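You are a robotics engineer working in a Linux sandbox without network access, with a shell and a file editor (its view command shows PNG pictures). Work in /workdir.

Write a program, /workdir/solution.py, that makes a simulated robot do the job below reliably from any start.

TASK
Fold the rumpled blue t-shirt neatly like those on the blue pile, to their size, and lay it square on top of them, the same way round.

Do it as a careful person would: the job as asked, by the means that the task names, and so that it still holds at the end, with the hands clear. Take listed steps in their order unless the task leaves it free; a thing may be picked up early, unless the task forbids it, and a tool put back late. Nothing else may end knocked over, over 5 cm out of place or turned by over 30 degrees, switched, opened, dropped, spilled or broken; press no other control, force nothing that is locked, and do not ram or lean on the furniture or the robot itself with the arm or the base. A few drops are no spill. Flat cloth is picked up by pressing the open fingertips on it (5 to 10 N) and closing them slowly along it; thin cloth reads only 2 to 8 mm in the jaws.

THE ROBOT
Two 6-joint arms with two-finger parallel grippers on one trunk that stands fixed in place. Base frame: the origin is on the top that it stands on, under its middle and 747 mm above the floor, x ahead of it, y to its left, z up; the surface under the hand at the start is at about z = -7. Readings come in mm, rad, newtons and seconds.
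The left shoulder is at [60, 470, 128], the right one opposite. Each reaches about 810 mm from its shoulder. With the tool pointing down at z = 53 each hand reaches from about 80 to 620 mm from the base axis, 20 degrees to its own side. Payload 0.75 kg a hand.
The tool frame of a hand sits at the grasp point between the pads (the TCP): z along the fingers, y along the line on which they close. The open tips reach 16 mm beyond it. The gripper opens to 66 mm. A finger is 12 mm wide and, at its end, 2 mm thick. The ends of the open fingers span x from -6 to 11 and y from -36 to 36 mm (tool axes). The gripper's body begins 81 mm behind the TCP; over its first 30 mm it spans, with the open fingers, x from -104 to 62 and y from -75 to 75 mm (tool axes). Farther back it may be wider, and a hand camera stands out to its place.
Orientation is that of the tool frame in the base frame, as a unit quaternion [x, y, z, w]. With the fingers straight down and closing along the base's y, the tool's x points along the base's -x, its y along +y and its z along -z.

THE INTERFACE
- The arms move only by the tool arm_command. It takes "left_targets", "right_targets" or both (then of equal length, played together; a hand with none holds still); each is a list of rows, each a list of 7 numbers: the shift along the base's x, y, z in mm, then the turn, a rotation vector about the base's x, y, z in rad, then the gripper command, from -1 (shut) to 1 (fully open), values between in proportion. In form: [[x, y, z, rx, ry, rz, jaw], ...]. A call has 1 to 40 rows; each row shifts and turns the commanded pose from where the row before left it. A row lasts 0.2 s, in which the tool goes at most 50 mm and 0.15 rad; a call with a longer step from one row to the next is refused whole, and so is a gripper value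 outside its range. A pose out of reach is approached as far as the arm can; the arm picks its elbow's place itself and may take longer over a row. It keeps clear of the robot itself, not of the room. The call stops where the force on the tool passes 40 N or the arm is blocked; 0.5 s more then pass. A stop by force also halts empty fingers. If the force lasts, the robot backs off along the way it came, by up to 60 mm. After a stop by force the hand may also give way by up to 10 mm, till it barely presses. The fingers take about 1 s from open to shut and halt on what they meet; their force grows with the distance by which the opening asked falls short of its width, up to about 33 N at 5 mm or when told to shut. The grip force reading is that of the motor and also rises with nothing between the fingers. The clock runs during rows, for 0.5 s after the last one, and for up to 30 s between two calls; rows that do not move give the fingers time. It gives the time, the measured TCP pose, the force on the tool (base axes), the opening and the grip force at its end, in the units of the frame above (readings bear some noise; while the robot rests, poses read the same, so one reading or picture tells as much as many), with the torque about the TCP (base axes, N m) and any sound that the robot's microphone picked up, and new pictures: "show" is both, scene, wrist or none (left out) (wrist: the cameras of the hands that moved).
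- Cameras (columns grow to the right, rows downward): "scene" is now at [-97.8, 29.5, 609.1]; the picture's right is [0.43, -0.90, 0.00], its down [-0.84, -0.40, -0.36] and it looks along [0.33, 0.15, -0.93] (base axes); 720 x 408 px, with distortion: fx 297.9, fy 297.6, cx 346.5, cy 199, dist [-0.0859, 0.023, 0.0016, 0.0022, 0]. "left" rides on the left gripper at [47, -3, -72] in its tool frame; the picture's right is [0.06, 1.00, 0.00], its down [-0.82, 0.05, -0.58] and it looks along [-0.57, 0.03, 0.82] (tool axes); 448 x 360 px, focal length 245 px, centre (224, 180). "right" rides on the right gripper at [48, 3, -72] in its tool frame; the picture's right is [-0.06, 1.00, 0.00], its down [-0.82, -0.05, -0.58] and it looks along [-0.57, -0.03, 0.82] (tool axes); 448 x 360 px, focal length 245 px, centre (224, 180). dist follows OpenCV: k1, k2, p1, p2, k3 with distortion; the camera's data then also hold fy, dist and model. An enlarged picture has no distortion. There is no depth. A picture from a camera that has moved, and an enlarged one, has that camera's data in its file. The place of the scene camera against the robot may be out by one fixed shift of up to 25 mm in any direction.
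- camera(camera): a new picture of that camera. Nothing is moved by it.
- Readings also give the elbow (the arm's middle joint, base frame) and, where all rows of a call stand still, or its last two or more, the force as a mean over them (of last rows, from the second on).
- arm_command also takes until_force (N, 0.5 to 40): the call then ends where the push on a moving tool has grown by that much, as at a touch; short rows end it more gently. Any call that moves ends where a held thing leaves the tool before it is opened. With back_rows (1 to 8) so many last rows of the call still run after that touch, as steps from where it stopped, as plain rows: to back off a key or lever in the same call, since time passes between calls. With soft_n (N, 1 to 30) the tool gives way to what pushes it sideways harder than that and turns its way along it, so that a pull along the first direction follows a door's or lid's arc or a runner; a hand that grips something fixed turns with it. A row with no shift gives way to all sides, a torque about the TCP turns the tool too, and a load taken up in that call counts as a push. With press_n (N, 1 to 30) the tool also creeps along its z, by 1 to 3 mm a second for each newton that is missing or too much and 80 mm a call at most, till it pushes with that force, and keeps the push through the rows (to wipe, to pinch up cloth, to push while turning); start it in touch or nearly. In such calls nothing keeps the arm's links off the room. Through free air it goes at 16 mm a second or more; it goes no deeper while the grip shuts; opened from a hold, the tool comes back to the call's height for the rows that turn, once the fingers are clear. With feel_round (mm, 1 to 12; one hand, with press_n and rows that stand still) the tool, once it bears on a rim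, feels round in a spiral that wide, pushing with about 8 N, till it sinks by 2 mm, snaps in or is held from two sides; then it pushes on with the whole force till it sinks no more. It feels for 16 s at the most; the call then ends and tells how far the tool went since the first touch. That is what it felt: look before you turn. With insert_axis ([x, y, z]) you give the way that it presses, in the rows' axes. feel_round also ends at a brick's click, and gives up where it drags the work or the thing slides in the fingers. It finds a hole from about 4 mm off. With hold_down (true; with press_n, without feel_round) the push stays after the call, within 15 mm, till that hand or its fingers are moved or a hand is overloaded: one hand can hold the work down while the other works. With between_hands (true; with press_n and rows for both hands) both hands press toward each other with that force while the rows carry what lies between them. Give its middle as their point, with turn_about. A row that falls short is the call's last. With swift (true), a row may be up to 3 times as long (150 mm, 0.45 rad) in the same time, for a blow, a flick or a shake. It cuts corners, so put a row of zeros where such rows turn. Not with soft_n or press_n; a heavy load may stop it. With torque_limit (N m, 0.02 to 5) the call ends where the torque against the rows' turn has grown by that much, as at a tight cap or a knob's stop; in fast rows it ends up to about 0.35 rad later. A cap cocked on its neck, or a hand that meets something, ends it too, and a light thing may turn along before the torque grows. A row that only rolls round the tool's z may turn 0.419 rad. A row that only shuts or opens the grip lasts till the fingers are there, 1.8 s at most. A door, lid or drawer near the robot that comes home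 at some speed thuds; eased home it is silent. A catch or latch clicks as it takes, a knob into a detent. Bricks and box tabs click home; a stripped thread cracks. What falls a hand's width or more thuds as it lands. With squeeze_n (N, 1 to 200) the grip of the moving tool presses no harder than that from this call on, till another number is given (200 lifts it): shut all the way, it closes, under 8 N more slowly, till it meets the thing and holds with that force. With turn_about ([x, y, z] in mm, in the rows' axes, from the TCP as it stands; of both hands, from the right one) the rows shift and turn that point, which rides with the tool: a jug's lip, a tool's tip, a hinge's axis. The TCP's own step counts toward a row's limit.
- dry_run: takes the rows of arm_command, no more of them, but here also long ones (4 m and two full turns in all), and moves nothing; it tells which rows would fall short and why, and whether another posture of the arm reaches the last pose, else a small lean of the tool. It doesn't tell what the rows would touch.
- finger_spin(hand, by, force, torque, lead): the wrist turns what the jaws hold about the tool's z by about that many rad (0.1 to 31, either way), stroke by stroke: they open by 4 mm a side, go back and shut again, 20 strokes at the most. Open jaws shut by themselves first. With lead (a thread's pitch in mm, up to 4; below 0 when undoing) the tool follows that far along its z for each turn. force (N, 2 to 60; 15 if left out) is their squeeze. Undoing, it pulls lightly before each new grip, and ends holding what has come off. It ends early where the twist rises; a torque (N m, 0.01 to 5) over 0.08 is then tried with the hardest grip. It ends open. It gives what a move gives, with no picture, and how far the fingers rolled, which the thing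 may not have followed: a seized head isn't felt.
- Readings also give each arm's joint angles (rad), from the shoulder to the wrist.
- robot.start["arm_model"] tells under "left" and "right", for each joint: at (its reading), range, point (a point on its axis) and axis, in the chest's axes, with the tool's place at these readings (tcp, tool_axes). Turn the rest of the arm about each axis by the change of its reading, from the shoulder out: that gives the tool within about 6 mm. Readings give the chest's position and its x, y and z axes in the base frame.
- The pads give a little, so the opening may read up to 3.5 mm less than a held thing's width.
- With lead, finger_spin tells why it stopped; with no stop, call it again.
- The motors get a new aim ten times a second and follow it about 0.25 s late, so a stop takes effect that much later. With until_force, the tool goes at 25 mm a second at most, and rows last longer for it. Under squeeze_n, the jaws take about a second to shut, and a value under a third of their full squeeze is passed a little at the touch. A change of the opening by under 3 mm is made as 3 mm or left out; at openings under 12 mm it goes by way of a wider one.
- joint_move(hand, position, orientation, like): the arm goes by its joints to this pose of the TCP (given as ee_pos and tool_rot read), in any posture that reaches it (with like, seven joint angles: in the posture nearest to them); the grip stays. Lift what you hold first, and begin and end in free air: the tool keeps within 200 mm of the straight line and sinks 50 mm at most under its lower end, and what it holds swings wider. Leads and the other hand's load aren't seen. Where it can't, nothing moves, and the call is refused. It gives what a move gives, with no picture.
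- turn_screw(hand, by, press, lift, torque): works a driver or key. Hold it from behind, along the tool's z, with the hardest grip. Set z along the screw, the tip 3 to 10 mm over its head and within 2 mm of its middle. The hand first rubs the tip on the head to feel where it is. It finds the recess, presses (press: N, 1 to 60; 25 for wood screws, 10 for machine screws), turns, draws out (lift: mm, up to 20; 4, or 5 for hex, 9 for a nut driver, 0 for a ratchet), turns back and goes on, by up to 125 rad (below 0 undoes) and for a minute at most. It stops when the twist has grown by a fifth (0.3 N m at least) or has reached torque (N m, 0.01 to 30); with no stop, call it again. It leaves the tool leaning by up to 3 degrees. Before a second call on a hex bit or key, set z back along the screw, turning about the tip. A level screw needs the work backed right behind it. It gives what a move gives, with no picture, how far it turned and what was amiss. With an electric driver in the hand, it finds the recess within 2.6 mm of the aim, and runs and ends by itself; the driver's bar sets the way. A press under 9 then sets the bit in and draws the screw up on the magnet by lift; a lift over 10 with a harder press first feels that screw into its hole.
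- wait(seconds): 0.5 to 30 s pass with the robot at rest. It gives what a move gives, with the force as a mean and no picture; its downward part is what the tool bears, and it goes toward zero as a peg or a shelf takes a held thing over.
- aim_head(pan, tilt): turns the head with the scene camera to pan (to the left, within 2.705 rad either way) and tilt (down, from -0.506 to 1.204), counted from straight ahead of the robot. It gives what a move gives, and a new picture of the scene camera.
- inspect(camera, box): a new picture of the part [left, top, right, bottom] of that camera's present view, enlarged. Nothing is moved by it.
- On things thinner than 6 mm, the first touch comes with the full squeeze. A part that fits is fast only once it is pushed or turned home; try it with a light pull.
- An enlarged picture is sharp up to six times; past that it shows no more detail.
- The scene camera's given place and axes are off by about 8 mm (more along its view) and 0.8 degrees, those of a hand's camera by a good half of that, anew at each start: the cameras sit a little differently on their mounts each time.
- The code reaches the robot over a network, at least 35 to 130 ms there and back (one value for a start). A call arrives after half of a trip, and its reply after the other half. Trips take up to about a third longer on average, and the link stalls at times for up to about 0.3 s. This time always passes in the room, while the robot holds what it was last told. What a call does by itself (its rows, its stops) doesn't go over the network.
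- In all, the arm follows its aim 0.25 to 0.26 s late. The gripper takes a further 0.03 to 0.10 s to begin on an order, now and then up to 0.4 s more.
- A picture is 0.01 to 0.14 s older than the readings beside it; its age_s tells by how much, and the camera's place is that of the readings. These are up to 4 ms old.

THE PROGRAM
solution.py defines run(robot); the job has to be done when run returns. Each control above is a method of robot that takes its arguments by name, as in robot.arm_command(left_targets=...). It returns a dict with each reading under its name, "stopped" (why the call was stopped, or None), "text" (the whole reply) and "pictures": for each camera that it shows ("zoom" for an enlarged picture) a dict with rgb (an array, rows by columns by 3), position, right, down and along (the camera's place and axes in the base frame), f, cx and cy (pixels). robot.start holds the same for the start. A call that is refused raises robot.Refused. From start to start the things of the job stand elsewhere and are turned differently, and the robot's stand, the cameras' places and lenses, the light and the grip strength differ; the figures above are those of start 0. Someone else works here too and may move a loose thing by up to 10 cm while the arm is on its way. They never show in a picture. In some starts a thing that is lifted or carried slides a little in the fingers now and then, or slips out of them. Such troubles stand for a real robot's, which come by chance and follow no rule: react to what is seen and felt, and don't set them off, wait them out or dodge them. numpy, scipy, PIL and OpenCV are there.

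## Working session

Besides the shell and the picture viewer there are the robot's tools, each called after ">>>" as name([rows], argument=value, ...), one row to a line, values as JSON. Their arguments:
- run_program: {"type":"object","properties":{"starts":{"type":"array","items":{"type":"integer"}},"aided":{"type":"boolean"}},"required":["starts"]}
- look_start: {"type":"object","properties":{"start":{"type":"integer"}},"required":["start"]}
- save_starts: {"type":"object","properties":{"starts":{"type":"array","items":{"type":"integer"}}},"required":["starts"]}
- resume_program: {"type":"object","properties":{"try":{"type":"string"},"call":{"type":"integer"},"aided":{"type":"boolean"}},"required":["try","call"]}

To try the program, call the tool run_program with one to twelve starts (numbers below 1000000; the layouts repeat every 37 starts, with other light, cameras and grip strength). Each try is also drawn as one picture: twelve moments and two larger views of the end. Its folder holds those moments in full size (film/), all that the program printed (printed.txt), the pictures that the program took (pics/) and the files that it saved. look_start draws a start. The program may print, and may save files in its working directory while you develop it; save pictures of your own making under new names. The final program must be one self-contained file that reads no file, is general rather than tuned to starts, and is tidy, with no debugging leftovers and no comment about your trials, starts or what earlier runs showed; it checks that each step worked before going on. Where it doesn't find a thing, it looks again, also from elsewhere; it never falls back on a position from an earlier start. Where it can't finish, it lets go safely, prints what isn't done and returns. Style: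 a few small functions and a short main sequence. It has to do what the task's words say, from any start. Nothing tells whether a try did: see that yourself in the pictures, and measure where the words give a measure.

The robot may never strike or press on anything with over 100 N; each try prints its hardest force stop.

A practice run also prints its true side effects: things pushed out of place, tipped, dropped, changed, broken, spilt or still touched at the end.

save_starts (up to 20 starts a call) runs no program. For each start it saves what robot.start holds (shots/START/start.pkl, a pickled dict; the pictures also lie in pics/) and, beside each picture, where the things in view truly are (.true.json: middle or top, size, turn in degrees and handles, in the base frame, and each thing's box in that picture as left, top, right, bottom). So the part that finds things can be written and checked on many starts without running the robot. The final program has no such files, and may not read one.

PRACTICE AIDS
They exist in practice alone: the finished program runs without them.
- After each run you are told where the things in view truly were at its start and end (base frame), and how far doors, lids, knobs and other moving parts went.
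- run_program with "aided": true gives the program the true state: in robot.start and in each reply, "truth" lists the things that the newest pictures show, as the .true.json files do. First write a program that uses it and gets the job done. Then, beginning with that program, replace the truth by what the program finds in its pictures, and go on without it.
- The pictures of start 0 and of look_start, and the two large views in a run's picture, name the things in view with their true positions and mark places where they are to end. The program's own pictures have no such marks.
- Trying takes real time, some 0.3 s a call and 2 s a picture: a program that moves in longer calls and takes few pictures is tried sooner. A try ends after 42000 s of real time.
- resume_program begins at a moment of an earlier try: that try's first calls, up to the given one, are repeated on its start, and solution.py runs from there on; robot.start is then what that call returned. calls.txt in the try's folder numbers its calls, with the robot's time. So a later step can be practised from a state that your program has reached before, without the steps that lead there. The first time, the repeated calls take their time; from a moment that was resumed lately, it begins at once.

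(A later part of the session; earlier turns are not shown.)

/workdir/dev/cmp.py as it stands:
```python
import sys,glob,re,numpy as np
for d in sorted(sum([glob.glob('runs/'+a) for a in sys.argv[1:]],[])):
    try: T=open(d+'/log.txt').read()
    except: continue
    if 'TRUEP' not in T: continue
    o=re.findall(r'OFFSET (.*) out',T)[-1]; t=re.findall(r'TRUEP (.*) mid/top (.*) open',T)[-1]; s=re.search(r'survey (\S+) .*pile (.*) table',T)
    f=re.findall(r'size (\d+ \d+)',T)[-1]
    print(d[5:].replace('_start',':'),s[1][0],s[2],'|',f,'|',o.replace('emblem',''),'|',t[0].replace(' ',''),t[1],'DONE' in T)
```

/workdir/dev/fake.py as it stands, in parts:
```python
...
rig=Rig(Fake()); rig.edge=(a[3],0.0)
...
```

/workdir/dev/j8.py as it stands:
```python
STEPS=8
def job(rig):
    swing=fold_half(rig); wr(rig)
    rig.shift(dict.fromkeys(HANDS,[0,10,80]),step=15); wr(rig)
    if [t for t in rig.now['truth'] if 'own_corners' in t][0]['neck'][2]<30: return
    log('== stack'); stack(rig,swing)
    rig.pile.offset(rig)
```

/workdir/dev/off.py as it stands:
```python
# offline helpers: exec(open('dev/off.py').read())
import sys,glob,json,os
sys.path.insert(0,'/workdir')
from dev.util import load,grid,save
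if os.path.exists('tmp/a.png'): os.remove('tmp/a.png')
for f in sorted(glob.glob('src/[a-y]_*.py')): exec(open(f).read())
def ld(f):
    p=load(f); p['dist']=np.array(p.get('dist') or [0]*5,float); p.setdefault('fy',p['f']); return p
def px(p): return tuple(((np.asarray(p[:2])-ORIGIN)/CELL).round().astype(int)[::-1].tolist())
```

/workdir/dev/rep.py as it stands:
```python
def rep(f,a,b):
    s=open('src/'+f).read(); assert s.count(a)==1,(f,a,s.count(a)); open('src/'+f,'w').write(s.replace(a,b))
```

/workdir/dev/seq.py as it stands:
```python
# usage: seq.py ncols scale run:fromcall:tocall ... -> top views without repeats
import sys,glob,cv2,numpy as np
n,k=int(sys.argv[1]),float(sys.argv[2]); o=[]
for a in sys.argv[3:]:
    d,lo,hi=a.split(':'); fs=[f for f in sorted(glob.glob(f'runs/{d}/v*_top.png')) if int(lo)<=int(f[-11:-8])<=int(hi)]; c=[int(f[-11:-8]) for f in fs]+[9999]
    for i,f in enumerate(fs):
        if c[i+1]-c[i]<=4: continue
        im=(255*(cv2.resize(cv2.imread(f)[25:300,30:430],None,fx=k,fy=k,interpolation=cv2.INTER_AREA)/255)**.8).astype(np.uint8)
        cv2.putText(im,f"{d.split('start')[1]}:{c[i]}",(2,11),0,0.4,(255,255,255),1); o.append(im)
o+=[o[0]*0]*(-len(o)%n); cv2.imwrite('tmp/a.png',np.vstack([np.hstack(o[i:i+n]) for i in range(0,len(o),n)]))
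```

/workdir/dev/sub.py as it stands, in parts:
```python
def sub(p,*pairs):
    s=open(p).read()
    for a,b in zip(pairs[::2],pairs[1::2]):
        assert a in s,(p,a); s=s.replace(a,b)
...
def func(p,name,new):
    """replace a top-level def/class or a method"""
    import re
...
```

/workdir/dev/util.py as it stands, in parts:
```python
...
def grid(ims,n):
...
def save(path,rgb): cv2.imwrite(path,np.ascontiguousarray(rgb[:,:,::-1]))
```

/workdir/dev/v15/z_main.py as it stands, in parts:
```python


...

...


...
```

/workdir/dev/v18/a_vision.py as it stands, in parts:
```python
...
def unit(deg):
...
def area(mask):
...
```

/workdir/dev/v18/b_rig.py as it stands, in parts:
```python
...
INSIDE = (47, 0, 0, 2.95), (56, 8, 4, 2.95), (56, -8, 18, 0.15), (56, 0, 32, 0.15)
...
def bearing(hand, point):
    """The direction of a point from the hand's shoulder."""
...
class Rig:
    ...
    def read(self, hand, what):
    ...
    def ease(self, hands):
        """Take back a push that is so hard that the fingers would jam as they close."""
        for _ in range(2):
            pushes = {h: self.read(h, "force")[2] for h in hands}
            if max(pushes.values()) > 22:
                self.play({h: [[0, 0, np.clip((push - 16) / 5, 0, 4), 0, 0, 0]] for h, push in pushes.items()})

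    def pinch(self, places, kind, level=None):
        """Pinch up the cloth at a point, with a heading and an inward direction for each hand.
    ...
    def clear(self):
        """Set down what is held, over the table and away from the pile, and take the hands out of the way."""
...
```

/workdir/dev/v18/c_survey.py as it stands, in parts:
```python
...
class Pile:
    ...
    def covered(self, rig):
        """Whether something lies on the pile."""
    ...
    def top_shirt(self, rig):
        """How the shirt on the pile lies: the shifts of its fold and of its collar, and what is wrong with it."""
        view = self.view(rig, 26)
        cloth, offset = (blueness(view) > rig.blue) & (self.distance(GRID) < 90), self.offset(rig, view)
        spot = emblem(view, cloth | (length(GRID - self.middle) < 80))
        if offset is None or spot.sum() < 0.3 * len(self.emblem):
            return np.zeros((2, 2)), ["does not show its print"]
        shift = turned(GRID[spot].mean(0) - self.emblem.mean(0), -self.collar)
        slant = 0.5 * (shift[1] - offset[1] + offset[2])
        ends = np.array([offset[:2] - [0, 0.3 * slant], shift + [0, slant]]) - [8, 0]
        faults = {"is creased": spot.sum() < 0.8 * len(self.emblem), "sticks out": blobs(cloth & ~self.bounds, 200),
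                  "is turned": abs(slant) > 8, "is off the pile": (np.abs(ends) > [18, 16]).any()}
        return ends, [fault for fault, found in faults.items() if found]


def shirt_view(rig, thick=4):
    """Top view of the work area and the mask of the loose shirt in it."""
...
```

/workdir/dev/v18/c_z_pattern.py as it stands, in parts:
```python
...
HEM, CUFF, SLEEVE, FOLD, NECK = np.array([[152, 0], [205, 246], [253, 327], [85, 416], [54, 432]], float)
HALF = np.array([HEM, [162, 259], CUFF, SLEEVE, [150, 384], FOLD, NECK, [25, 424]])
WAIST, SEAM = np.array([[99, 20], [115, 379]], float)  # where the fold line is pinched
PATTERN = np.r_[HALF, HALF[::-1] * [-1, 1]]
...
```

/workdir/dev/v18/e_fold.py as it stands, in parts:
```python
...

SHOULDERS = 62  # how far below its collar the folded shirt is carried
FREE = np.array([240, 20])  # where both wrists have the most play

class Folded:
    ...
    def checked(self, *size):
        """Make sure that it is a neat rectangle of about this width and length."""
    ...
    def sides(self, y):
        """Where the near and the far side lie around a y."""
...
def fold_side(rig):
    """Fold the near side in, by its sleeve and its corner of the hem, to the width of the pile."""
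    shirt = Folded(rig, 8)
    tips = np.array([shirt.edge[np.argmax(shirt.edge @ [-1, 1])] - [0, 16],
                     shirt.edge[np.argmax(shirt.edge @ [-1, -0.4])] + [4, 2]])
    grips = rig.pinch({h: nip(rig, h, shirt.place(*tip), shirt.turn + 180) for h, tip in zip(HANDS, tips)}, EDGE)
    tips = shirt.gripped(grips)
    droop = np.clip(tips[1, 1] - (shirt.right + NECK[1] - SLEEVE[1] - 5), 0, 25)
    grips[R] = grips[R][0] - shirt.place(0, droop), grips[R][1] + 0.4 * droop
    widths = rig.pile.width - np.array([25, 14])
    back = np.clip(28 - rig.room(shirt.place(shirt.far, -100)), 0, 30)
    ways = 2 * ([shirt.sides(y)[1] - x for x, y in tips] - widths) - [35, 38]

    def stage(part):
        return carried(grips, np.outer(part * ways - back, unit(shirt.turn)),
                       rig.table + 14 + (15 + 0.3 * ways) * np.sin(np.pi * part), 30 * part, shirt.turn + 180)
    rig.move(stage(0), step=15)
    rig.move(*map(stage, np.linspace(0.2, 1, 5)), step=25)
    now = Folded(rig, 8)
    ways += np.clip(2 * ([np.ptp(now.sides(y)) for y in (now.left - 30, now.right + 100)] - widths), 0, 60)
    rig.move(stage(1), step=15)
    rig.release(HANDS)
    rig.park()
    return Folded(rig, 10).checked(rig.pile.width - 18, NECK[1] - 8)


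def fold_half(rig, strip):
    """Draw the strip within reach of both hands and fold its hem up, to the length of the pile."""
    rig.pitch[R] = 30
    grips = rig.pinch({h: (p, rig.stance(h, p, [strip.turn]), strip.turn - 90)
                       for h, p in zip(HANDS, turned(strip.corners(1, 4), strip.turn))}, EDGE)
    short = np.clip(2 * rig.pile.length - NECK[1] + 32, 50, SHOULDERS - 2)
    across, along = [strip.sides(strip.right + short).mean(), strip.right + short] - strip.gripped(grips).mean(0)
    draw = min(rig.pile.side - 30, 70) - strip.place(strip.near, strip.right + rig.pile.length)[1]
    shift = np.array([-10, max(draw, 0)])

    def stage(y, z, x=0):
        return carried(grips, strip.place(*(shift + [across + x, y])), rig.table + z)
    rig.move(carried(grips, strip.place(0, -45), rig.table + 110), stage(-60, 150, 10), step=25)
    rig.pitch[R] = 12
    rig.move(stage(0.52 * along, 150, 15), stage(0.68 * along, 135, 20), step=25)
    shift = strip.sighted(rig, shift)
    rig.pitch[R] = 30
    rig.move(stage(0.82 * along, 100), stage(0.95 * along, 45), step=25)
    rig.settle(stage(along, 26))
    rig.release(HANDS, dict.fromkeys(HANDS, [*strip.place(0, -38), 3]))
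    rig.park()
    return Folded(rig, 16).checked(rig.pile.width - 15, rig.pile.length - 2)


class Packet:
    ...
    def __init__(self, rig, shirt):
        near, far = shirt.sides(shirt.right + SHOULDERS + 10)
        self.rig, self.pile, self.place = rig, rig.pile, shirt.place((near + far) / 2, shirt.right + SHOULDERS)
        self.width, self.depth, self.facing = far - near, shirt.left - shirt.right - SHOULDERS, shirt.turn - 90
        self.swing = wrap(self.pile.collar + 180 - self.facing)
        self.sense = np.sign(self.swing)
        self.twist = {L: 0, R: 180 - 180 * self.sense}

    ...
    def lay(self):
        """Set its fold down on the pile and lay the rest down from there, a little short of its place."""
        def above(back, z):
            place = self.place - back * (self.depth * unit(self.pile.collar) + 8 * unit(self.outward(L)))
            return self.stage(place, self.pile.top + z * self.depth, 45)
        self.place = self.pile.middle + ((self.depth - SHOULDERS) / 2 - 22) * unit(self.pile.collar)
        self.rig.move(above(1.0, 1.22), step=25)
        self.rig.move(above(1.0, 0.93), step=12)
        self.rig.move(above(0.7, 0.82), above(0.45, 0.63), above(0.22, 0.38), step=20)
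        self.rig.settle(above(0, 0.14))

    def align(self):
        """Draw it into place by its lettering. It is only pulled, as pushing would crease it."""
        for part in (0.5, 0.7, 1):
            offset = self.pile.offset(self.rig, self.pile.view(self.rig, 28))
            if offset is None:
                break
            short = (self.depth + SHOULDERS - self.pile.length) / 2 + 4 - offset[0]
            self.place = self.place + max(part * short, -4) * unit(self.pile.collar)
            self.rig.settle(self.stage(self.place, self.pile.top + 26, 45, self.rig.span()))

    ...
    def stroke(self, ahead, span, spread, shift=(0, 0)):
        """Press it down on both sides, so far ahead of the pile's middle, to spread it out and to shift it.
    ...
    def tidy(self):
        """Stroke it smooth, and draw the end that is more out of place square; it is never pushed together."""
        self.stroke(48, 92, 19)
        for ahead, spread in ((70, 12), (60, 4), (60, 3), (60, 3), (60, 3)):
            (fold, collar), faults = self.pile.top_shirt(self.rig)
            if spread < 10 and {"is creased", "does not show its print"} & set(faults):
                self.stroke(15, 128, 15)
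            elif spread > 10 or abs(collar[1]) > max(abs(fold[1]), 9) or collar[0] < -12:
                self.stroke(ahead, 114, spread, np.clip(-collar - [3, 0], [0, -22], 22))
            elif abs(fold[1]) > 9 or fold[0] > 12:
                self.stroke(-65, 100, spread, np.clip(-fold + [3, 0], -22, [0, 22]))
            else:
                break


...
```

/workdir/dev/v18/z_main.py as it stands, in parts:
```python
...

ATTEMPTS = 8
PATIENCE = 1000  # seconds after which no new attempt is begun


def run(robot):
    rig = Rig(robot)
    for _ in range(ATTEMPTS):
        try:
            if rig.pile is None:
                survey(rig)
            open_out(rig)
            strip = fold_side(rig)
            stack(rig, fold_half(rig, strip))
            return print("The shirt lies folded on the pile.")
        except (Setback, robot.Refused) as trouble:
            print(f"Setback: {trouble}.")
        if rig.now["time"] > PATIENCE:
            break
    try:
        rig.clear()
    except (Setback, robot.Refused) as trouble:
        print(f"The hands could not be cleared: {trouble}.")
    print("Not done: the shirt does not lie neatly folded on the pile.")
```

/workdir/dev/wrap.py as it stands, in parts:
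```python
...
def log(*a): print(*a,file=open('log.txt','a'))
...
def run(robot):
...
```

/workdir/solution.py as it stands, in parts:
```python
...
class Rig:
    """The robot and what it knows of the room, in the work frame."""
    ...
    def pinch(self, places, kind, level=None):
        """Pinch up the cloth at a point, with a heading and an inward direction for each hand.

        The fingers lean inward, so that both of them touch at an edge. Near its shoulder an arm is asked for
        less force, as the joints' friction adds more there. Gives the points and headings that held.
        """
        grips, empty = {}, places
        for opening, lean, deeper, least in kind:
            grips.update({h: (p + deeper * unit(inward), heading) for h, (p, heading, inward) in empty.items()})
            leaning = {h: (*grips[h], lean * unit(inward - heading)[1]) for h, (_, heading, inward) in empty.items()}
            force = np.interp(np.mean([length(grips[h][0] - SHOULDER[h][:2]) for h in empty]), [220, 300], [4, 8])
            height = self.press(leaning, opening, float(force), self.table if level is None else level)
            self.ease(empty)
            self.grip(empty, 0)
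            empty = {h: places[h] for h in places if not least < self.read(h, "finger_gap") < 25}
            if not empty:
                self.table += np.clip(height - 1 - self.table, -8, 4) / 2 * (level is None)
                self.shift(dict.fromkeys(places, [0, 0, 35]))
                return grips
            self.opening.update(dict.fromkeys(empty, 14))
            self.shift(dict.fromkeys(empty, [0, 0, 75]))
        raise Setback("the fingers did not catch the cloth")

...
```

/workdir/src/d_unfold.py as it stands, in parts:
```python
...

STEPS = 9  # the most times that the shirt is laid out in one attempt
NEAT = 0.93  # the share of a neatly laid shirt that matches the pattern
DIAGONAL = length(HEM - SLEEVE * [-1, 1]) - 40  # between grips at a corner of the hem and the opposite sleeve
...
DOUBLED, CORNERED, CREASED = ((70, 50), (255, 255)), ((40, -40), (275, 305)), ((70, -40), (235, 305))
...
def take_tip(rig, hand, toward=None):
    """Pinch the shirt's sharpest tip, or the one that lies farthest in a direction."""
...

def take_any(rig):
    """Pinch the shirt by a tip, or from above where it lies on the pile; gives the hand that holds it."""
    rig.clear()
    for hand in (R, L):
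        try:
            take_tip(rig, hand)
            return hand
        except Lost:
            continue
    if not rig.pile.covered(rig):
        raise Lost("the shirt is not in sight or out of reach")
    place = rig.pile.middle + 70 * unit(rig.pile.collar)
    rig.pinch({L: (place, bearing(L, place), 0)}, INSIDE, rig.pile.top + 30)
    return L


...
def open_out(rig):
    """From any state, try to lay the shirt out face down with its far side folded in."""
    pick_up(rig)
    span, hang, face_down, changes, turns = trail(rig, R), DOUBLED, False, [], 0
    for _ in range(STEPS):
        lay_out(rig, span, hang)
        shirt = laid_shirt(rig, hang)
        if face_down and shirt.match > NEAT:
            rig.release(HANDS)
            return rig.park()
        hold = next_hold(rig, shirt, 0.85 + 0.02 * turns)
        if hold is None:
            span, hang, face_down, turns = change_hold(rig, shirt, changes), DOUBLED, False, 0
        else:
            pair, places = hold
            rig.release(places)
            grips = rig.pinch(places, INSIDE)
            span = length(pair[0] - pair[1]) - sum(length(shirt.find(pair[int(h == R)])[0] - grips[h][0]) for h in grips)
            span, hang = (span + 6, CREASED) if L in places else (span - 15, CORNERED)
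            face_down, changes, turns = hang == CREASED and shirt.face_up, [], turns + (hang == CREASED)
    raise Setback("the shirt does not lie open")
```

View /workdir/tmp/a.png

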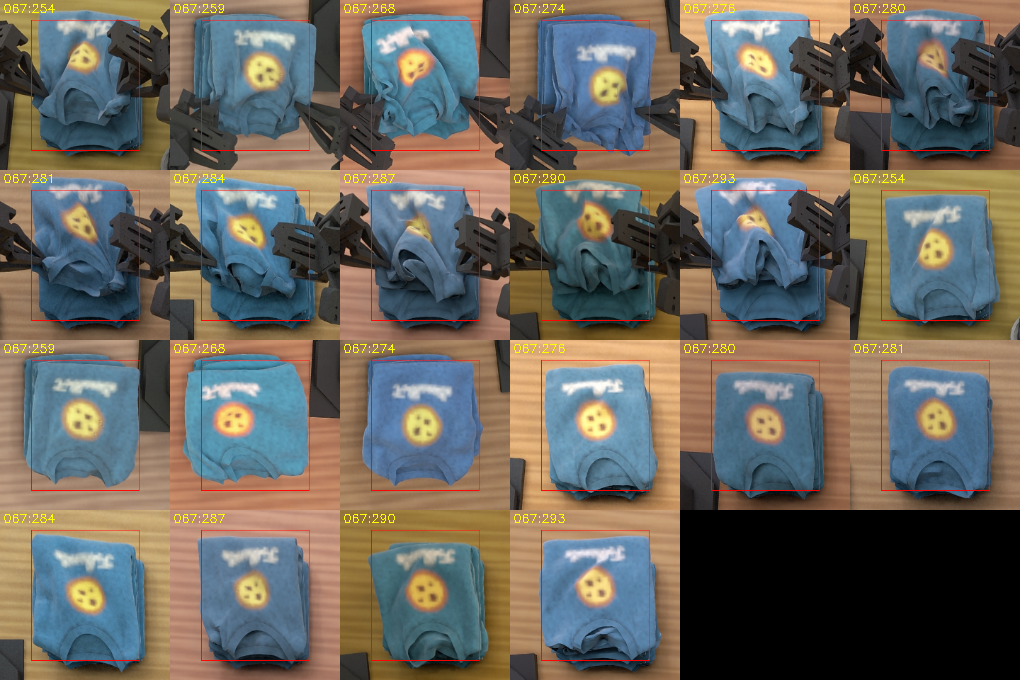

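```bash
cd /workdir && python3 dev/cmp.py '067_*' | cut -d'|' -f1,2,4; cat dev/fin.py; grep -B5 -A3 "passed its" runs/067_start274/log.txt | sed 's/ T\[\[.*//; s/ r[0-9]* / /' | cut -c1-200;  grep -c "pinch.ease" runs/067*/log.txt | tr '\n' ' '
```

```text
067:254 1 [121. 194.] -174.1 189 230 58.5 | 178 221 | c[-6,17]corners[[-92,-82],[100,-60],[82,104],[-104,90]]neck[103,33] 14.0 39.0 True
067:259 - [130. 231.] 2.4 191 231 52.2 | 177 215 | c[-15,4]corners[[-100,94],[95,55],[66,-100],[-109,-81]]neck[89,-5] 14.0 36.0 True
067:268 - [157. 219.] 2.9 188 226 60.7 | 184 210 | c[-10,-15]corners[[66,91],[98,-96],[-96,-114],[-105,75]]neck[91,4] 11.0 34.0 False
067:274 - [177. 183.] -7.7 188 230 52.2 | 176 226 | c[-15,-4]corners[[-110,86],[84,72],[80,-98],[-113,-90]]neck[98,-3] 13.0 40.0 True
067:276 1 [209. 202.] -174.3 191 230 53.1 | 167 221 | c[-6,13]corners[[-92,-84],[95,-63],[98,100],[-104,84]]neck[103,40] 12.0 33.0 True
067:280 1 [190. 246.] -176.1 188 225 59.3 | 160 218 | c[5,3]corners[[-90,-74],[102,-74],[117,82],[-79,87]]neck[110,20] 16.0 41.0 True
067:281 1 [202. 172.] -180.0 192 232 50.7 | 167 218 | c[-1,12]corners[[90,-71],[110,86],[-82,90],[-90,-78]]neck[112,18] 15.0 40.0 True
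067:284 1 [217. 210.] -180.0 188 226 55.4 | 169 222 | c[1,-2]corners[[89,-87],[115,91],[-79,84],[-96,-79]]neck[113,19] 15.0 44.0 True
067:287 1 [200. 167.] -176.7 190 226 58.4 | 174 217 | c[-4,-3]corners[[-91,-99],[84,-80],[99,90],[-90,74]]neck[102,18] 15.0 41.0 True
067:290 1 [229. 208.] 175.0 186 227 57.7 | 179 214 | c[6,5]corners[[-63,-103],[112,-57],[90,105],[-92,69]]neck[96,20] 13.0 36.0 True
067:293 1 [234. 214.] 176.1 192 233 49.3 | 184 214 | c[-3,9]corners[[-86,-91],[92,-84],[90,104],[-103,89]]neck[76,24] 12.0 31.0 True
# usage: fin.py px cols run... -> landing (last peek before let_go) and final peek of the first stack
exec(open('dev/off.py').read())
import re
n=int(sys.argv[1]); c=int(sys.argv[2]); a=[];b=[]
for d in sorted(sum([glob.glob('runs/'+x) for x in sys.argv[3:]],[])):
    s=open(d+'/log.txt').read(); m=re.search(r'stack.park.move #(\d+)',s)
    if not m: continue
    fs=sorted(glob.glob(d+'/v*_wp.png')); i=[int(f[-10:-7])>int(m[1]) for f in fs].index(True)
    for o,f in((a,fs[i-1]),(b,fs[i])):
        im=np.ascontiguousarray((255*(cv2.resize(cv2.imread(f)[...,::-1],(n,n))/255)**.75).astype(np.uint8)); cv2.putText(im,d[5:].replace('_start',':'),(3,12),0,.4,(255,255,0),1); o.append(im)
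while len(a)%c: a.append(a[0]*0); b.append(a[0]*0)
save('tmp/a.png',grid(sum([a[i:i+c]+b[i:i+c] for i in range(0,len(a),c)],[]),c))
change_hold.release.grip #94 t170.0  |r [423,-351,3] h90 t32 F[-15,-2,10] g24.0 
change_hold.release.move #95 t171.6  |r [452,-351,75] h90 t1 F[11,2,0] g26.0 
pinch.press.move #97 t174.0  |r [233,-300,58] h121 t6 F[0,-1,4] g40.0 
pinch.press.settle #98 t175.4  |r [233,-300,1] h122 t3 F[1,-1,4] g40.0 
press.touch.grip #99 t177.0  |r [232,-299,-4] h122 t3 F[-3,-3,22] g40.8 
take_tip.pinch.grip #100 t177.8 stopped in row 1 (left hand): the force on the tool passed its limit at 53 N (th |r [230,-300,-5] h121 t3 F[1,0,2] g33.8 
take_tip.pinch.shift #101 t178.8  |r [228,-302,63] h121 t1 F[2,1,-6] g13.9 
pinch.press.settle #102 t180.4  |r [242,-292,15] h121 t14 F[1,1,5] g47.9 
press.touch.grip #103 t182.1  |r [242,-291,5] h122 t14 F[1,0,5] g47.9 
runs/067_start254/log.txt:0 runs/067_start259/log.txt:0 runs/067_start268/log.txt:4 runs/067_start274/log.txt:0 runs/067_start276/log.txt:1 runs/067_start279/log.txt:0 runs/067_start280/log.txt:1 runs/067_start281/log.txt:1 runs/067_start284/log.txt:0 runs/067_start287/log.txt:0 runs/067_start290/log.txt:4 runs/067_start293/log.txt:1 
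```

```bash
cd /workdir && grep -A45 "SETBACK the folded" runs/067_start268/log.txt | sed 's/ T\[\[.*//; s/ r[0-9]* / /' | cut -c1-150 | grep -v "settle\|touch\|TRUEP"; grep -B6 -A5 "SETBACK the shirt slipped" runs/067_start290/log.txt | sed 's/ T\[\[.*//; s/ r[0-9]* / /' | cut -c1-220; python3 dev/seq.py 5 0.6 067_start279:89:366
```

```text
SETBACK the folded shirt sticks out
pinch.press.move #211 t399.5  |l [300,365,53] h117 t22 F[2,0,4] g39.9 
take_tip.pinch.grip #215 t405.4  |l [302,367,0] h117 t21 F[4,-1,6] g0.0 
take_tip.pinch.shift #216 t406.4  |l [295,372,62] h117 t23 F[-2,0,-5] g14.1 
take_tip.pinch.grip #221 t414.1  |l [296,356,3] h117 t22 F[1,-1,2] g0.0 
take_tip.pinch.shift #222 t415.1  |l [291,361,67] h117 t24 F[-1,0,-6] g14.1 
take_tip.pinch.grip #228 t424.4  |l [285,346,1] h117 t8 F[1,1,8] g0.0 
take_tip.pinch.shift #229 t425.4  |l [280,348,62] h117 t7 F[-1,0,-6] g14.1 
take_tip.pinch.grip #234 t432.6  |l [270,346,7] h117 t10 F[3,0,3] g0.0 
take_tip.pinch.shift #235 t433.6  |l [265,348,72] h117 t10 F[-1,-1,-6] g14.1 
SETBACK the fingers did not catch the cloth
take_tip.pinch.grip #144 t275.8  |r [214,-128,1] h134 t14 F[-1,-1,9] g4.2 
take_tip.pinch.shift #145 t276.6  |r [212,-134,17] h134 t12 F[0,-1,-6] g3.2 
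open_out.lay_out.move #146 t280.8  |l [89,165,302] h-96 t1 F[0,-14,7] g2.6 |r [24,-297,322] h84 t2 F[1,4,3] g2.9 
open_out.lay_out.move #147 t282.8  |l [87,173,277] h-96 t0 F[2,-12,5] g2.6 |r [18,-302,275] h84 t2 F[-3,9,5] g2.6 
open_out.lay_out.move #148 t285.4 stopped in row 5 (right hand): the held thing left the tool; the commanded pose  |l [184,167,230] h-95 t8 F[2,-1,2] g2.6 |r [120,-318,222] h85 t9 F[-1,0,0] g0.0 
SHORT 148 17 []
SETBACK the shirt slipped out of the fingers
pick_up.release.grip #149 t286.6  |r [121,-318,222] h85 t9 F[2,2,2] g26.0 
pick_up.release.move #150 t287.9  |r [126,-321,316] h85 t0 F[0,-5,-7] g26.0 
open_out.pick_up.move #151 t289.7  |l [187,161,409] h-95 t19 F[0,-2,-3] g2.6 
PILE MOVED 151 open_out.pick_up.move [-1. -5.  0. -3.]
trail.release.grip #152 t290.5  |r [126,-321,316] h85 t0 F[0,-5,-8] g26.0 
```

View /workdir/tmp/a.png

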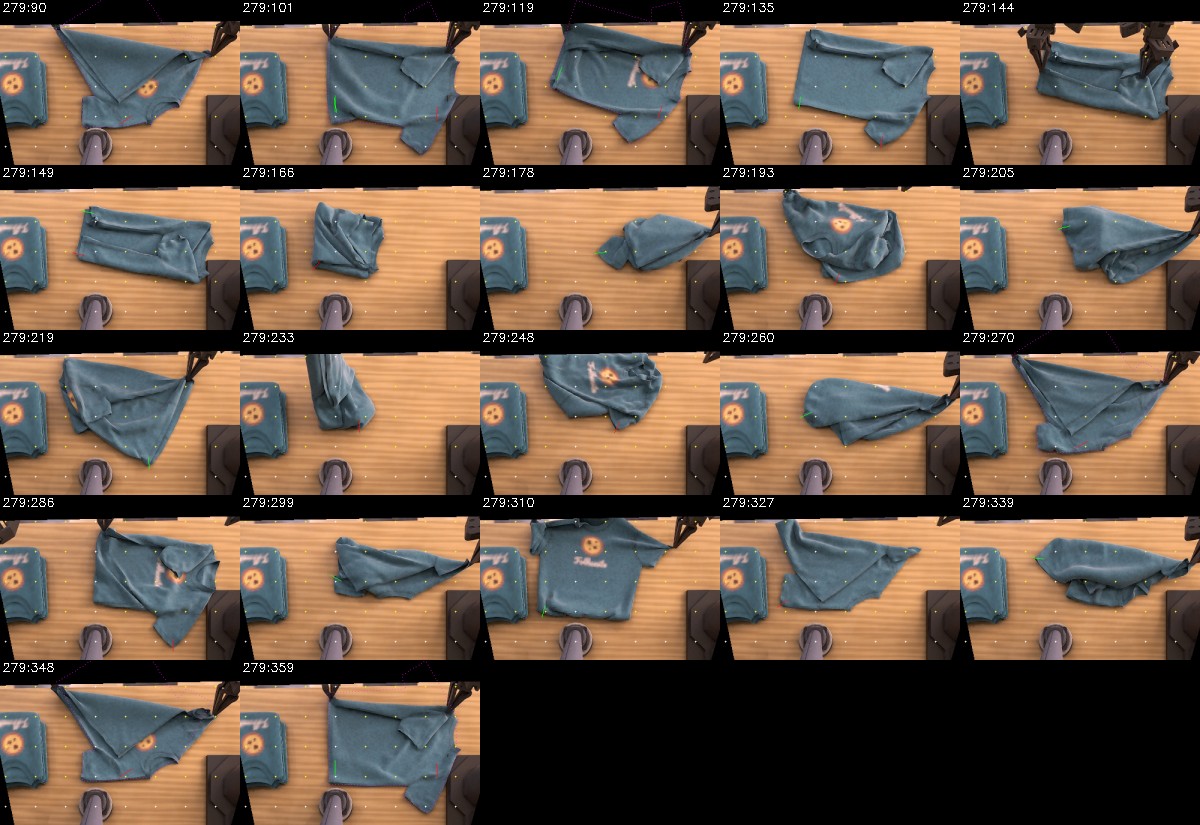

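```bash
cd /workdir && ls runs/067_start293/film/ | tr '\n' ' '; ls runs/067_start293/pics | tail -2; cat > dev/last.py <<'E'
# usage: last.py px cols run... -> the last zoom picture of each run
exec(open('dev/off.py').read())
n=int(sys.argv[1]); o=[]
for d in sorted(sum([glob.glob('runs/'+x) for x in sys.argv[3:]],[])):
    f=sorted(glob.glob(d+'/pics/*zoom*.png'))[-1]
    im=np.ascontiguousarray((255*(cv2.resize(cv2.imread(f)[...,::-1],(n,n*3//4),interpolation=cv2.INTER_AREA)/255)**.75).astype(np.uint8)); cv2.putText(im,d[5:].replace('_start',':'),(3,12),0,.4,(255,255,0),1); o.append(im)
save('tmp/a.png',grid(o,int(sys.argv[2])))
E
python3 dev/last.py 440 3 067_start293 067_start280 067_start268 067_start290 067_start254 067_start284
```

```text
00_0s.png 01_15s.png 02_37s.png 03_61s.png 04_83s.png 05_105s.png 06_135s.png 07_161s.png 08_194s.png 09_241s.png 10_284s.png 11_321s.png 200_zoom.json
200_zoom.png
```

View /workdir/tmp/a.png

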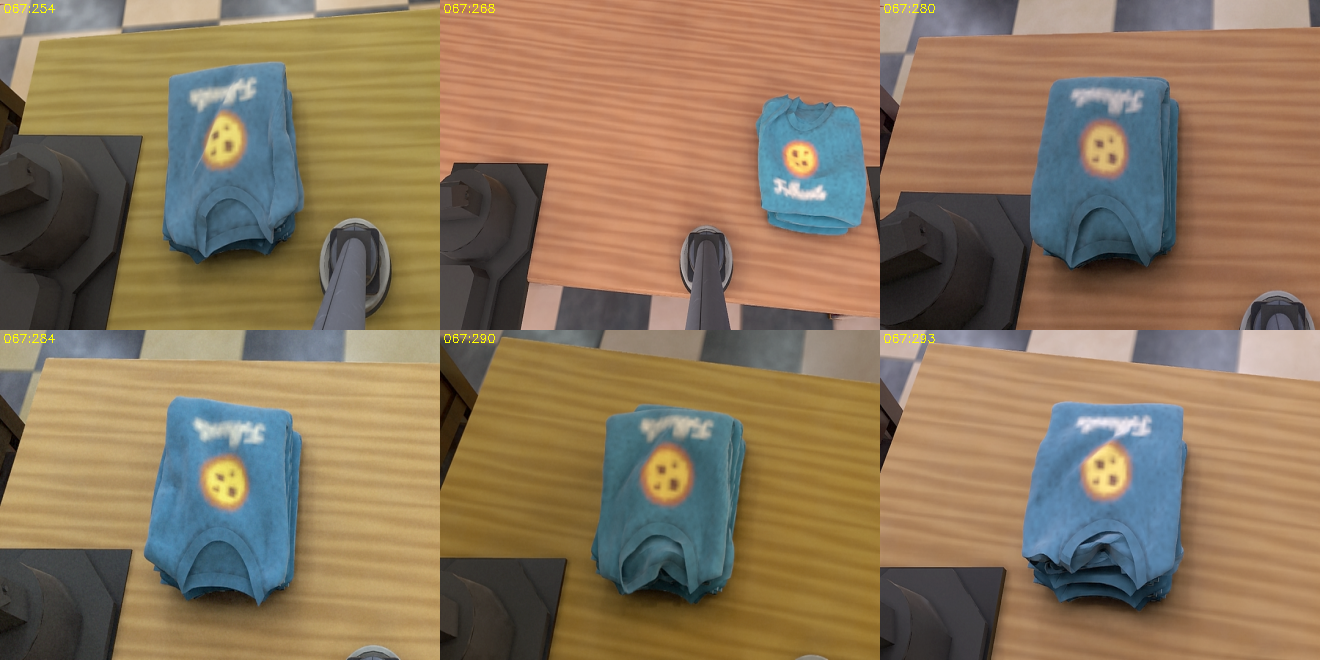

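```bash
cd /workdir && cat > dev/ln.py <<'E'
import sys,glob,re,numpy as np
for d in sorted(sum([glob.glob('runs/'+a) for a in sys.argv[1:]],[])):
    try: T=open(d+'/log.txt').read()
    except: continue
    if 'TRUEP' not in T: continue
    o=[]
    for c,n in re.findall(r'TRUEP c .*? corners (.*) neck (.*) mid',T):
        c=np.array(eval(c)); n=eval(n); c=c[np.argsort(c[:,0])]
        o.append(f"{c[:2,0].mean():.0f}/{n[0]-c[:2,0].mean():.0f}")
    i=T.rindex('== stack'); t=np.array(eval(re.findall(r' T(\[\[.*)',T[:i])[-1])); f=re.findall(r'FOLDED turn (\S+) near,far,right,left \[(.*)\] size (\d+ \d+)',T[:i])[-1]
    a=np.radians(float(f[0])); b=[float(x) for x in f[1].split()]; y=t[:,1]*np.cos(a)-t[:,0]*np.sin(a); x=t[:,0]*np.cos(a)+t[:,1]*np.sin(a)
    print(d[5:].replace('_start',':'),f[2],'hem',(y[:2]-b[2]).round(),'neck',round(y[4]-b[2]),'neck off mid',round(x[4]-(b[0]+b[1])/2),'|',' '.join(o[:9]),'| w',np.ptp(c[:2,1]),np.ptp(c[2:,1]))
E
python3 dev/ln.py '064_*' '065_*' '067_*'
```

```text
064:186 176 230 hem [36. 60.] neck 11 neck off mid -15 | -123/180 -114/178 -112/180 -102/186 -102/196 -102/196 | w 184 187
064:187 170 215 hem [15. 25.] neck 8 neck off mid -18 | -124/160 -106/164 -98/163 -92/160 | w 175 144
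064:188 171 228 hem [45. 34.] neck 15 neck off mid -14 | -120/175 -104/176 -96/172 -89/179 -86/196 -86/196 | w 173 167
064:189 190 226 hem [70. 23.] neck 10 neck off mid -28 | -108/164 -100/185 -96/185 -89/189 -90/200 -101/201 -102/200 -100/200 | w 164 188
064:190 174 210 hem [-3.  3.] neck 11 neck off mid -16 | -122/170 -102/172 -90/175 -88/180 -88/182 -88/182 | w 186 180
064:192 185 219 hem [35. 48.] neck 13 neck off mid -8 | -118/152 -112/156 -106/156 -105/160 -106/187 -104/188 -104/188 | w 188 161
064:193 174 220 hem [25. 41.] neck 9 neck off mid -15 | -126/186 -113/189 -104/190 -97/195 -96/201 -96/201 | w 172 180
064:196 171 232 hem [45. 63.] neck 3 neck off mid -23 | -122/166 -112/168 -106/164 -105/178 -100/191 -100/191 | w 172 172
064:198 172 215 hem [35. 33.] neck 6 neck off mid -25 | -118/137 -105/143 -95/149 -95/190 -96/196 -96/196 | w 174 172
065:236 171 213 hem [20. 27.] neck 6 neck off mid -23 | -124/187 -105/188 -98/188 -88/196 -86/198 -86/198 | w 169 161
065:238 164 216 hem [24. 32.] neck 8 neck off mid -20 | -113/143 -103/147 -94/148 -96/158 -92/166 -90/173 -90/173 | w 179 185
065:241 182 218 hem [21. 44.] neck 9 neck off mid -14 | -121/186 -114/188 -109/188 -103/194 | w 186 171
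065:245 177 214 hem [17. 26.] neck 9 neck off mid -24 | -126/165 -104/166 -98/167 -94/171 -94/172 -94/172 | w 171 171
065:248 179 225 hem [26. 49.] neck 9 neck off mid -9 | -114/189 -102/190 -94/190 -92/190 -88/198 -91/201 -91/201 | w 174 191
065:249 174 219 hem [25. 59.] neck 8 neck off mid -14 | -118/182 -111/181 -106/182 -112/190 -108/200 -110/198 -107/195 -107/195 | w 178 164
065:251 170 212 hem [20. 25.] neck 7 neck off mid -26 | -122/166 -100/172 -90/172 -86/175 -83/191 -86/194 -86/194 | w 162 161
065:255 182 222 hem [41. 32.] neck 16 neck off mid -12 | -129/191 -116/192 -114/193 -110/196 -108/206 -108/206 | w 186 176
067:254 178 221 hem [26. 46.] neck 8 neck off mid -20 | -118/190 -111/194 -98/196 -96/200 -97/200 -98/201 -98/201 | w 172 164
067:259 177 215 hem [17. 39.] neck 7 neck off mid -25 | -116/186 -110/182 -104/184 -103/191 -102/193 -104/194 -104/194 | w 175 155
067:268 184 210 hem [22. 35.] neck 11 neck off mid -1 | -112/159 -106/159 -100/156 -95/189 -94/188 -100/194 -100/194 -102/195 -100/192 | w 189 187
067:274 176 226 hem [43. 44.] neck 4 neck off mid -29 | -100/196 -100/196 -101/192 -106/198 -104/202 -112/210 -112/210 -112/210 | w 176 170
067:276 167 221 hem [28. 43.] neck 7 neck off mid -24 | -118/186 -106/188 -104/190 -96/196 -94/198 -98/201 -98/201 | w 168 163
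067:280 160 218 hem [21. 34.] neck 7 neck off mid -21 | -119/180 -105/179 -96/180 -84/190 -84/194 -84/194 | w 161 156
067:281 167 218 hem [36. 42.] neck 2 neck off mid -18 | -112/178 -100/180 -90/182 -84/194 -84/196 -86/198 -86/198 | w 168 157
067:284 169 222 hem [44. 30.] neck 12 neck off mid -13 | -115/184 -103/189 -99/186 -88/196 -88/200 -88/200 | w 163 178
067:287 174 217 hem [40. 30.] neck 9 neck off mid -18 | -110/162 -100/160 -96/160 -92/184 -90/192 -90/192 | w 173 170
067:290 179 214 hem [40. 17.] neck 3 neck off mid -21 | -118/158 -100/160 -90/160 -78/170 -78/174 -78/174 | w 172 162
067:293 184 214 hem [25. 31.] neck 8 neck off mid -26 | -115/145 -103/147 -90/148 -86/158 -86/161 -92/168 -94/170 -94/170 | w 180 188
```

```bash
cd /workdir && python3 dev/seq.py 4 0.75 067_start268:47:125; grep "pinch.grip\|ease" runs/067_start268/log.txt | sed 's/ T\[\[.*//; s/ r[0-9]* / /' | cut -c1-150 | head -12;  grep "open_out.pinch.grip\|ease" runs/067_start279/log.txt | sed 's/ T\[\[.*//; s/ r[0-9]* / /' | cut -c1-150 | head -5; grep -h "open_out.pinch.grip" runs/06[57]*/log.txt | grep '|l.*|r' | sed 's/.*|l.* g\([0-9.]*\) |r.* g\([0-9.]*\) .*/\1,\2/' | tr '\n' ' '
```

```text
take_tip.pinch.grip #15 t26.8  |r [232,-321,1] h-18 t3 F[2,0,6] g2.9 
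trail.release.grip #17 t28.6  |l [296,480,234] h-45 t1 F[-7,-1,-6] g26.0 
trail.release.move #18 t30.0  |l [298,481,327] h-45 t0 F[-6,-1,-8] g26.0 
take_tip.pinch.grip #28 t55.2  |l [245,-9,4] h156 t4 F[1,-7,12] g2.7 
change_hold.release.grip #35 t70.5  |r [421,-283,8] h90 t32 F[-17,-4,16] g23.1 
change_hold.release.move #36 t71.9  |r [450,-287,80] h90 t1 F[11,4,0] g26.2 
take_tip.pinch.ease #41 t78.2  |r [215,-227,0] h119 t3 F[-1,-3,22] g40.9 
take_tip.pinch.ease #42 t79.0  |r [215,-227,0] h119 t3 F[-2,-2,19] g40.5 
take_tip.pinch.grip #43 t80.4  |r [216,-226,1] h119 t4 F[1,-1,14] g2.3 
open_out.release.grip #49 t93.6  |r [415,-310,8] h90 t33 F[-19,-4,19] g22.7 
open_out.release.move #50 t95.3  |r [450,-314,79] h90 t0 F[11,4,-1] g26.2 
open_out.pinch.grip #55 t108.9  |r [196,-68,1] h34 t1 F[2,1,10] g4.0 
trail.release.grip #20 t29.6  |l [298,480,235] h-45 t1 F[-7,-2,-7] g25.9 
trail.release.move #21 t31.1  |l [301,480,331] h-45 t0 F[-7,-1,-10] g25.9 
change_hold.release.grip #39 t73.9  |r [303,-337,0] h81 t31 F[-8,-2,1] g26.2 
change_hold.release.move #40 t75.2  |r [327,-343,82] h81 t1 F[8,3,1] g26.6 
trail.release.grip #47 t84.6  |l [381,84,2] h-98 t30 F[-12,11,0] g26.2 
4.1,4.1 4.1,3.3 3.9,3.9 4.8,3.3 3.5,3.2 6.4,3.5 3.6,4.0 3.2,3.2 3.8,3.5 5.1,5.0 4.1,3.5 3.6,3.5 3.4,4.8 7.6,4.8 3.2,3.4 3.4,3.7 3.2,3.4 17.6,1.6 3.5,3.8 3.8,3.5 4.0,6.5 4.0,4.3 3.8,3.4 4.0,4.0 3.4,3.2 3.9,3.7 3.2,3.2 3.5,3.8 2.1,4.9 6.6,3.1 3.5,5.9 3.4,6.7 3.8,4.0 4.1,3.3 3.5,4.1 3.6,4.1 3.9,3.5 4.6,4.3 3.9,3.4 5.3,3.1 4.4,7.0 4.2,3.9 4.4,3.5 2.3,4.2 3.8,4.3 4.0,3.3 3.6,3.3 
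```

View /workdir/tmp/a.png

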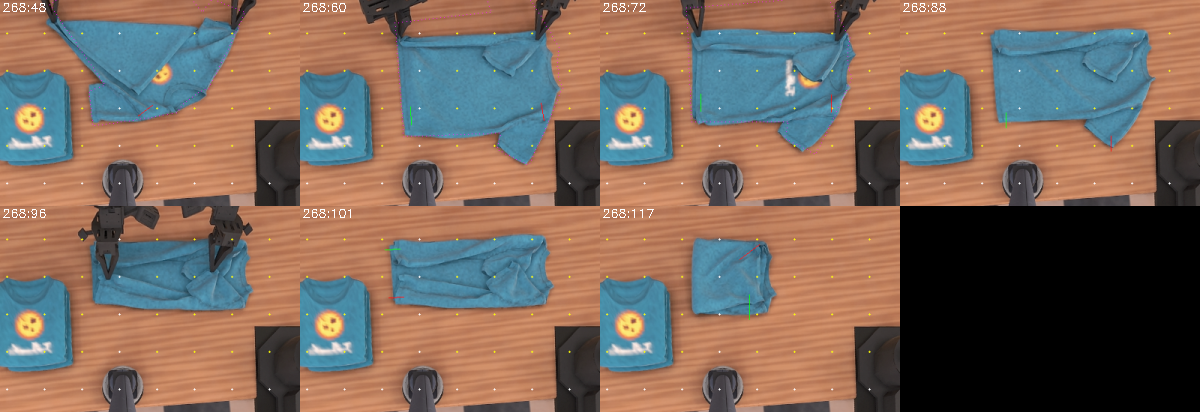

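```bash
cd /workdir && cat > tmp/ed.py <<'E'
exec(open('dev/sub.py').read()); exec(open('dev/rep.py').read())
rep('b_rig.py','> 22:','> 19:'); rep('b_rig.py','(push - 16) / 5','(push - 14) / 4')
rep('c_z_pattern.py','[[99, 20], [115, 379]]','[[102, 20], [117, 379]]')
rep('e_fold.py','''SHOULDERS = 62  # how far below its collar the folded shirt is carried
''','')
rep('e_fold.py','np.array([25, 14])','np.array([18, 7])')
rep('e_fold.py','rig.pile.width - 18,','rig.pile.width - 10,')
rep('e_fold.py','np.clip(2 * rig.pile.length - NECK[1] + 32, 50, SHOULDERS - 2)','np.clip(2 * rig.pile.length - NECK[1] + 54, 74, 84)')
rep('e_fold.py','checked(rig.pile.width - 15, rig.pile.length - 2)','checked(rig.pile.width - 6, rig.pile.length + 2)')
rep('e_fold.py','''        near, far = shirt.sides(shirt.right + SHOULDERS + 10)
        self.rig, self.pile, self.place = rig, rig.pile, shirt.place((near + far) / 2, shirt.right + SHOULDERS)
        self.width, self.depth, self.facing = far - near, shirt.left - shirt.right - SHOULDERS, shirt.turn - 90
''','''        self.length = shirt.left - shirt.right
        line = shirt.right + np.clip(2 * self.length - NECK[1] + 44, 62, 90)  # far enough down to catch the hem
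        near, far = shirt.sides(line + 10)
        self.rig, self.pile, self.place = rig, rig.pile, shirt.place((near + far) / 2, line)
        self.width, self.depth, self.facing = far - near, shirt.left - line, shirt.turn - 90
''')
rep('e_fold.py','((self.depth - SHOULDERS) / 2 - 22)','(self.depth - self.length / 2 - 22)')
rep('e_fold.py','(self.depth + SHOULDERS - self.pile.length) / 2 + 4','(self.length - self.pile.length) / 2 + 7')
rep('e_fold.py','self.stroke(48, 92, 19)','self.stroke(45, 100, 19)')
rep('e_fold.py','self.stroke(ahead, 114,','self.stroke(ahead, 118,')
rep('c_survey.py',' - [8, 0]',' - [11, 0]')
func('src/d_unfold.py','take_any','''
def on_pile(rig):
    """Whether the shirt lies on the pile rather than on the table."""
    with suppress(Lost):
        if area(shirt_view(rig)[1]) > 15000:
            return False
    return rig.pile.covered(rig)


def take_any(rig):
    """Pinch the shirt by a tip, or from above where it lies on the pile; gives the hand that holds it."""
    rig.clear()
    if on_pile(rig):
        place = rig.pile.middle + 70 * unit(rig.pile.collar)
        rig.pinch({L: (place, bearing(L, place), 0)}, INSIDE, rig.pile.top + 30)
        return L
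    with suppress(Lost):
        take_tip(rig, R)
        return R
    take_tip(rig, L)
    return L
''')
rep('d_unfold.py','STEPS = 9  # the most times that the shirt is laid out in one attempt\n','PATIENCE = 1200  # seconds after which the shirt is not picked up anew\n')
rep('d_unfold.py','    for _ in range(STEPS):\n','    while hang != DOUBLED or rig.now["time"] < PATIENCE + 100:\n')
rep('z_main.py','PATIENCE = 1000  # seconds after which no new attempt is begun\n','')
rep('z_main.py','ATTEMPTS = 8','ATTEMPTS = 12')
E
python3 tmp/ed.py; grep -n SHOULDERS src/*; grep -H "^survey [-1]" runs/*/log.txt | sed 's/runs\/[0-9]*_start//; s/\/log.txt:survey//; s/[][]/ /g' | awk '{print $1%37, $1, int($3)}' | sort -n -k1 -k2 -u | sort -n | awk '{a[$1]=a[$1]" "$2":"$3} END{for(k in a) print k, a[k]}' | sort -n | tr '\n' ';'; echo;  grep -H "^survey [-1]" runs/*/log.txt | sed 's/runs\/[0-9]*_start//; s/\/log.txt:survey//; s/[][]/ /g' | awk '{a[$1]=int($3)} END{for(k in a) print a[k]"("k%37")"}' | sort -n | tr '\n' ' '
```

```text
0  111:636 148:636 259:636 37:636 74:636;1  186:484 38:484 75:480;2  113:400 150:396 187:400 39:400;3  114:268 188:468 40:468;4  189:640 41:592;5  116:448 190:448 42:440;6  191:372 43:368;7  192:632 81:628;8  119:424 156:420 193:424 45:420;9  120:748 268:652 46:684;10  195:424 84:428;11  122:436 196:432 48:436;12  123:360 197:360 86:360;13  124:408 198:408 87:412;14  236:456 88:460;15  126:600 163:644 274:644;16  238:404 90:408;17  276:448 91:448;19  241:336;20  279:372 94:396;21  280:428 58:480;22  281:428 96:428;23  245:364 60:368;24  246:612 98:308;25  284:440 62:440;26  248:416;27  249:620;28  287:440;29  251:468;30  252:460;31  290:428;32  254:364;33  255:356;34  293:436;36  258:428;
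268(3) 308(24) 336(19) 356(33) 360(12) 360(12) 360(12) 364(23) 364(32) 368(23) 368(6) 372(20) 372(6) 396(2) 396(20) 400(2) 400(2) 400(2) 404(16) 408(13) 408(13) 408(16) 412(13) 416(26) 420(8) 420(8) 420(8) 424(10) 424(8) 428(10) 428(21) 428(22) 428(22) 428(31) 428(36) 432(11) 436(11) 436(11) 436(34) 440(25) 440(25) 440(28) 440(5) 448(17) 448(17) 448(5) 448(5) 456(14) 460(14) 460(30) 468(29) 468(3) 468(3) 480(1) 480(21) 484(1) 484(1) 592(4) 600(15) 612(24) 620(27) 628(7) 632(7) 636(0) 636(0) 636(0) 636(0) 636(0) 640(4) 644(15) 644(15) 652(9) 684(9) 748(9) 
```

```bash
cd /workdir && cat > dev/mkj.py <<'E'
# usage: mkj.py patience -> dev build that runs the real main loop with logging
import sys,os
s=open('src/z_main.py').read().replace('def run(robot):\n    rig = Rig(robot)','def job(rig):\n    robot=rig.robot').replace('print(f"Setback: {trouble}.")','log("SETBACK",trouble)').replace('print("The shirt lies folded on the pile.")','log("DONE")').replace('print(','log(')
s+='''
PATIENCE=%s
def _mark(f):
    def g(*a): log('==',f.__name__); return f(*a)
    return g
fold_side,fold_half,stack=map(_mark,(fold_side,fold_half,stack))
'''%sys.argv[1]
open('dev/j8.py','w').write(s.replace('def g(','def _g(').replace('return g','return _g')); os.system('python3 dev/mk.py dev/j8.py '+' '.join(sys.argv[2:]))
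E
python3 dev/fake.py 176 200 186 420 -q | tail -2; python3 dev/fake.py 130 220 0 630 -q | tail -1; python3 dev/mkj.py 450; mkdir -p dev/v19; cp src/*.py dev/v19/; tail -32 solution.py
```

```text
clear
ok
ok


# ---------------------------------------------------------------- the job

ATTEMPTS = 12


def job(rig):
    robot=rig.robot
    for _ in range(ATTEMPTS):
        try:
            if rig.pile is None:
                survey(rig)
            open_out(rig)
            strip = fold_side(rig)
            stack(rig, fold_half(rig, strip))
            return log("DONE")
        except (Setback, robot.Refused) as trouble:
            log("SETBACK",trouble)
        if rig.now["time"] > PATIENCE:
            break
    try:
        rig.clear()
    except (Setback, robot.Refused) as trouble:
        log(f"The hands could not be cleared: {trouble}.")
    log("Not done: the shirt does not lie neatly folded on the pile.")

PATIENCE=450
def _mark(f):
    def _g(*a): log('==',f.__name__); return f(*a)
    return _g
fold_side,fold_half,stack=map(_mark,(fold_side,fold_half,stack))
```

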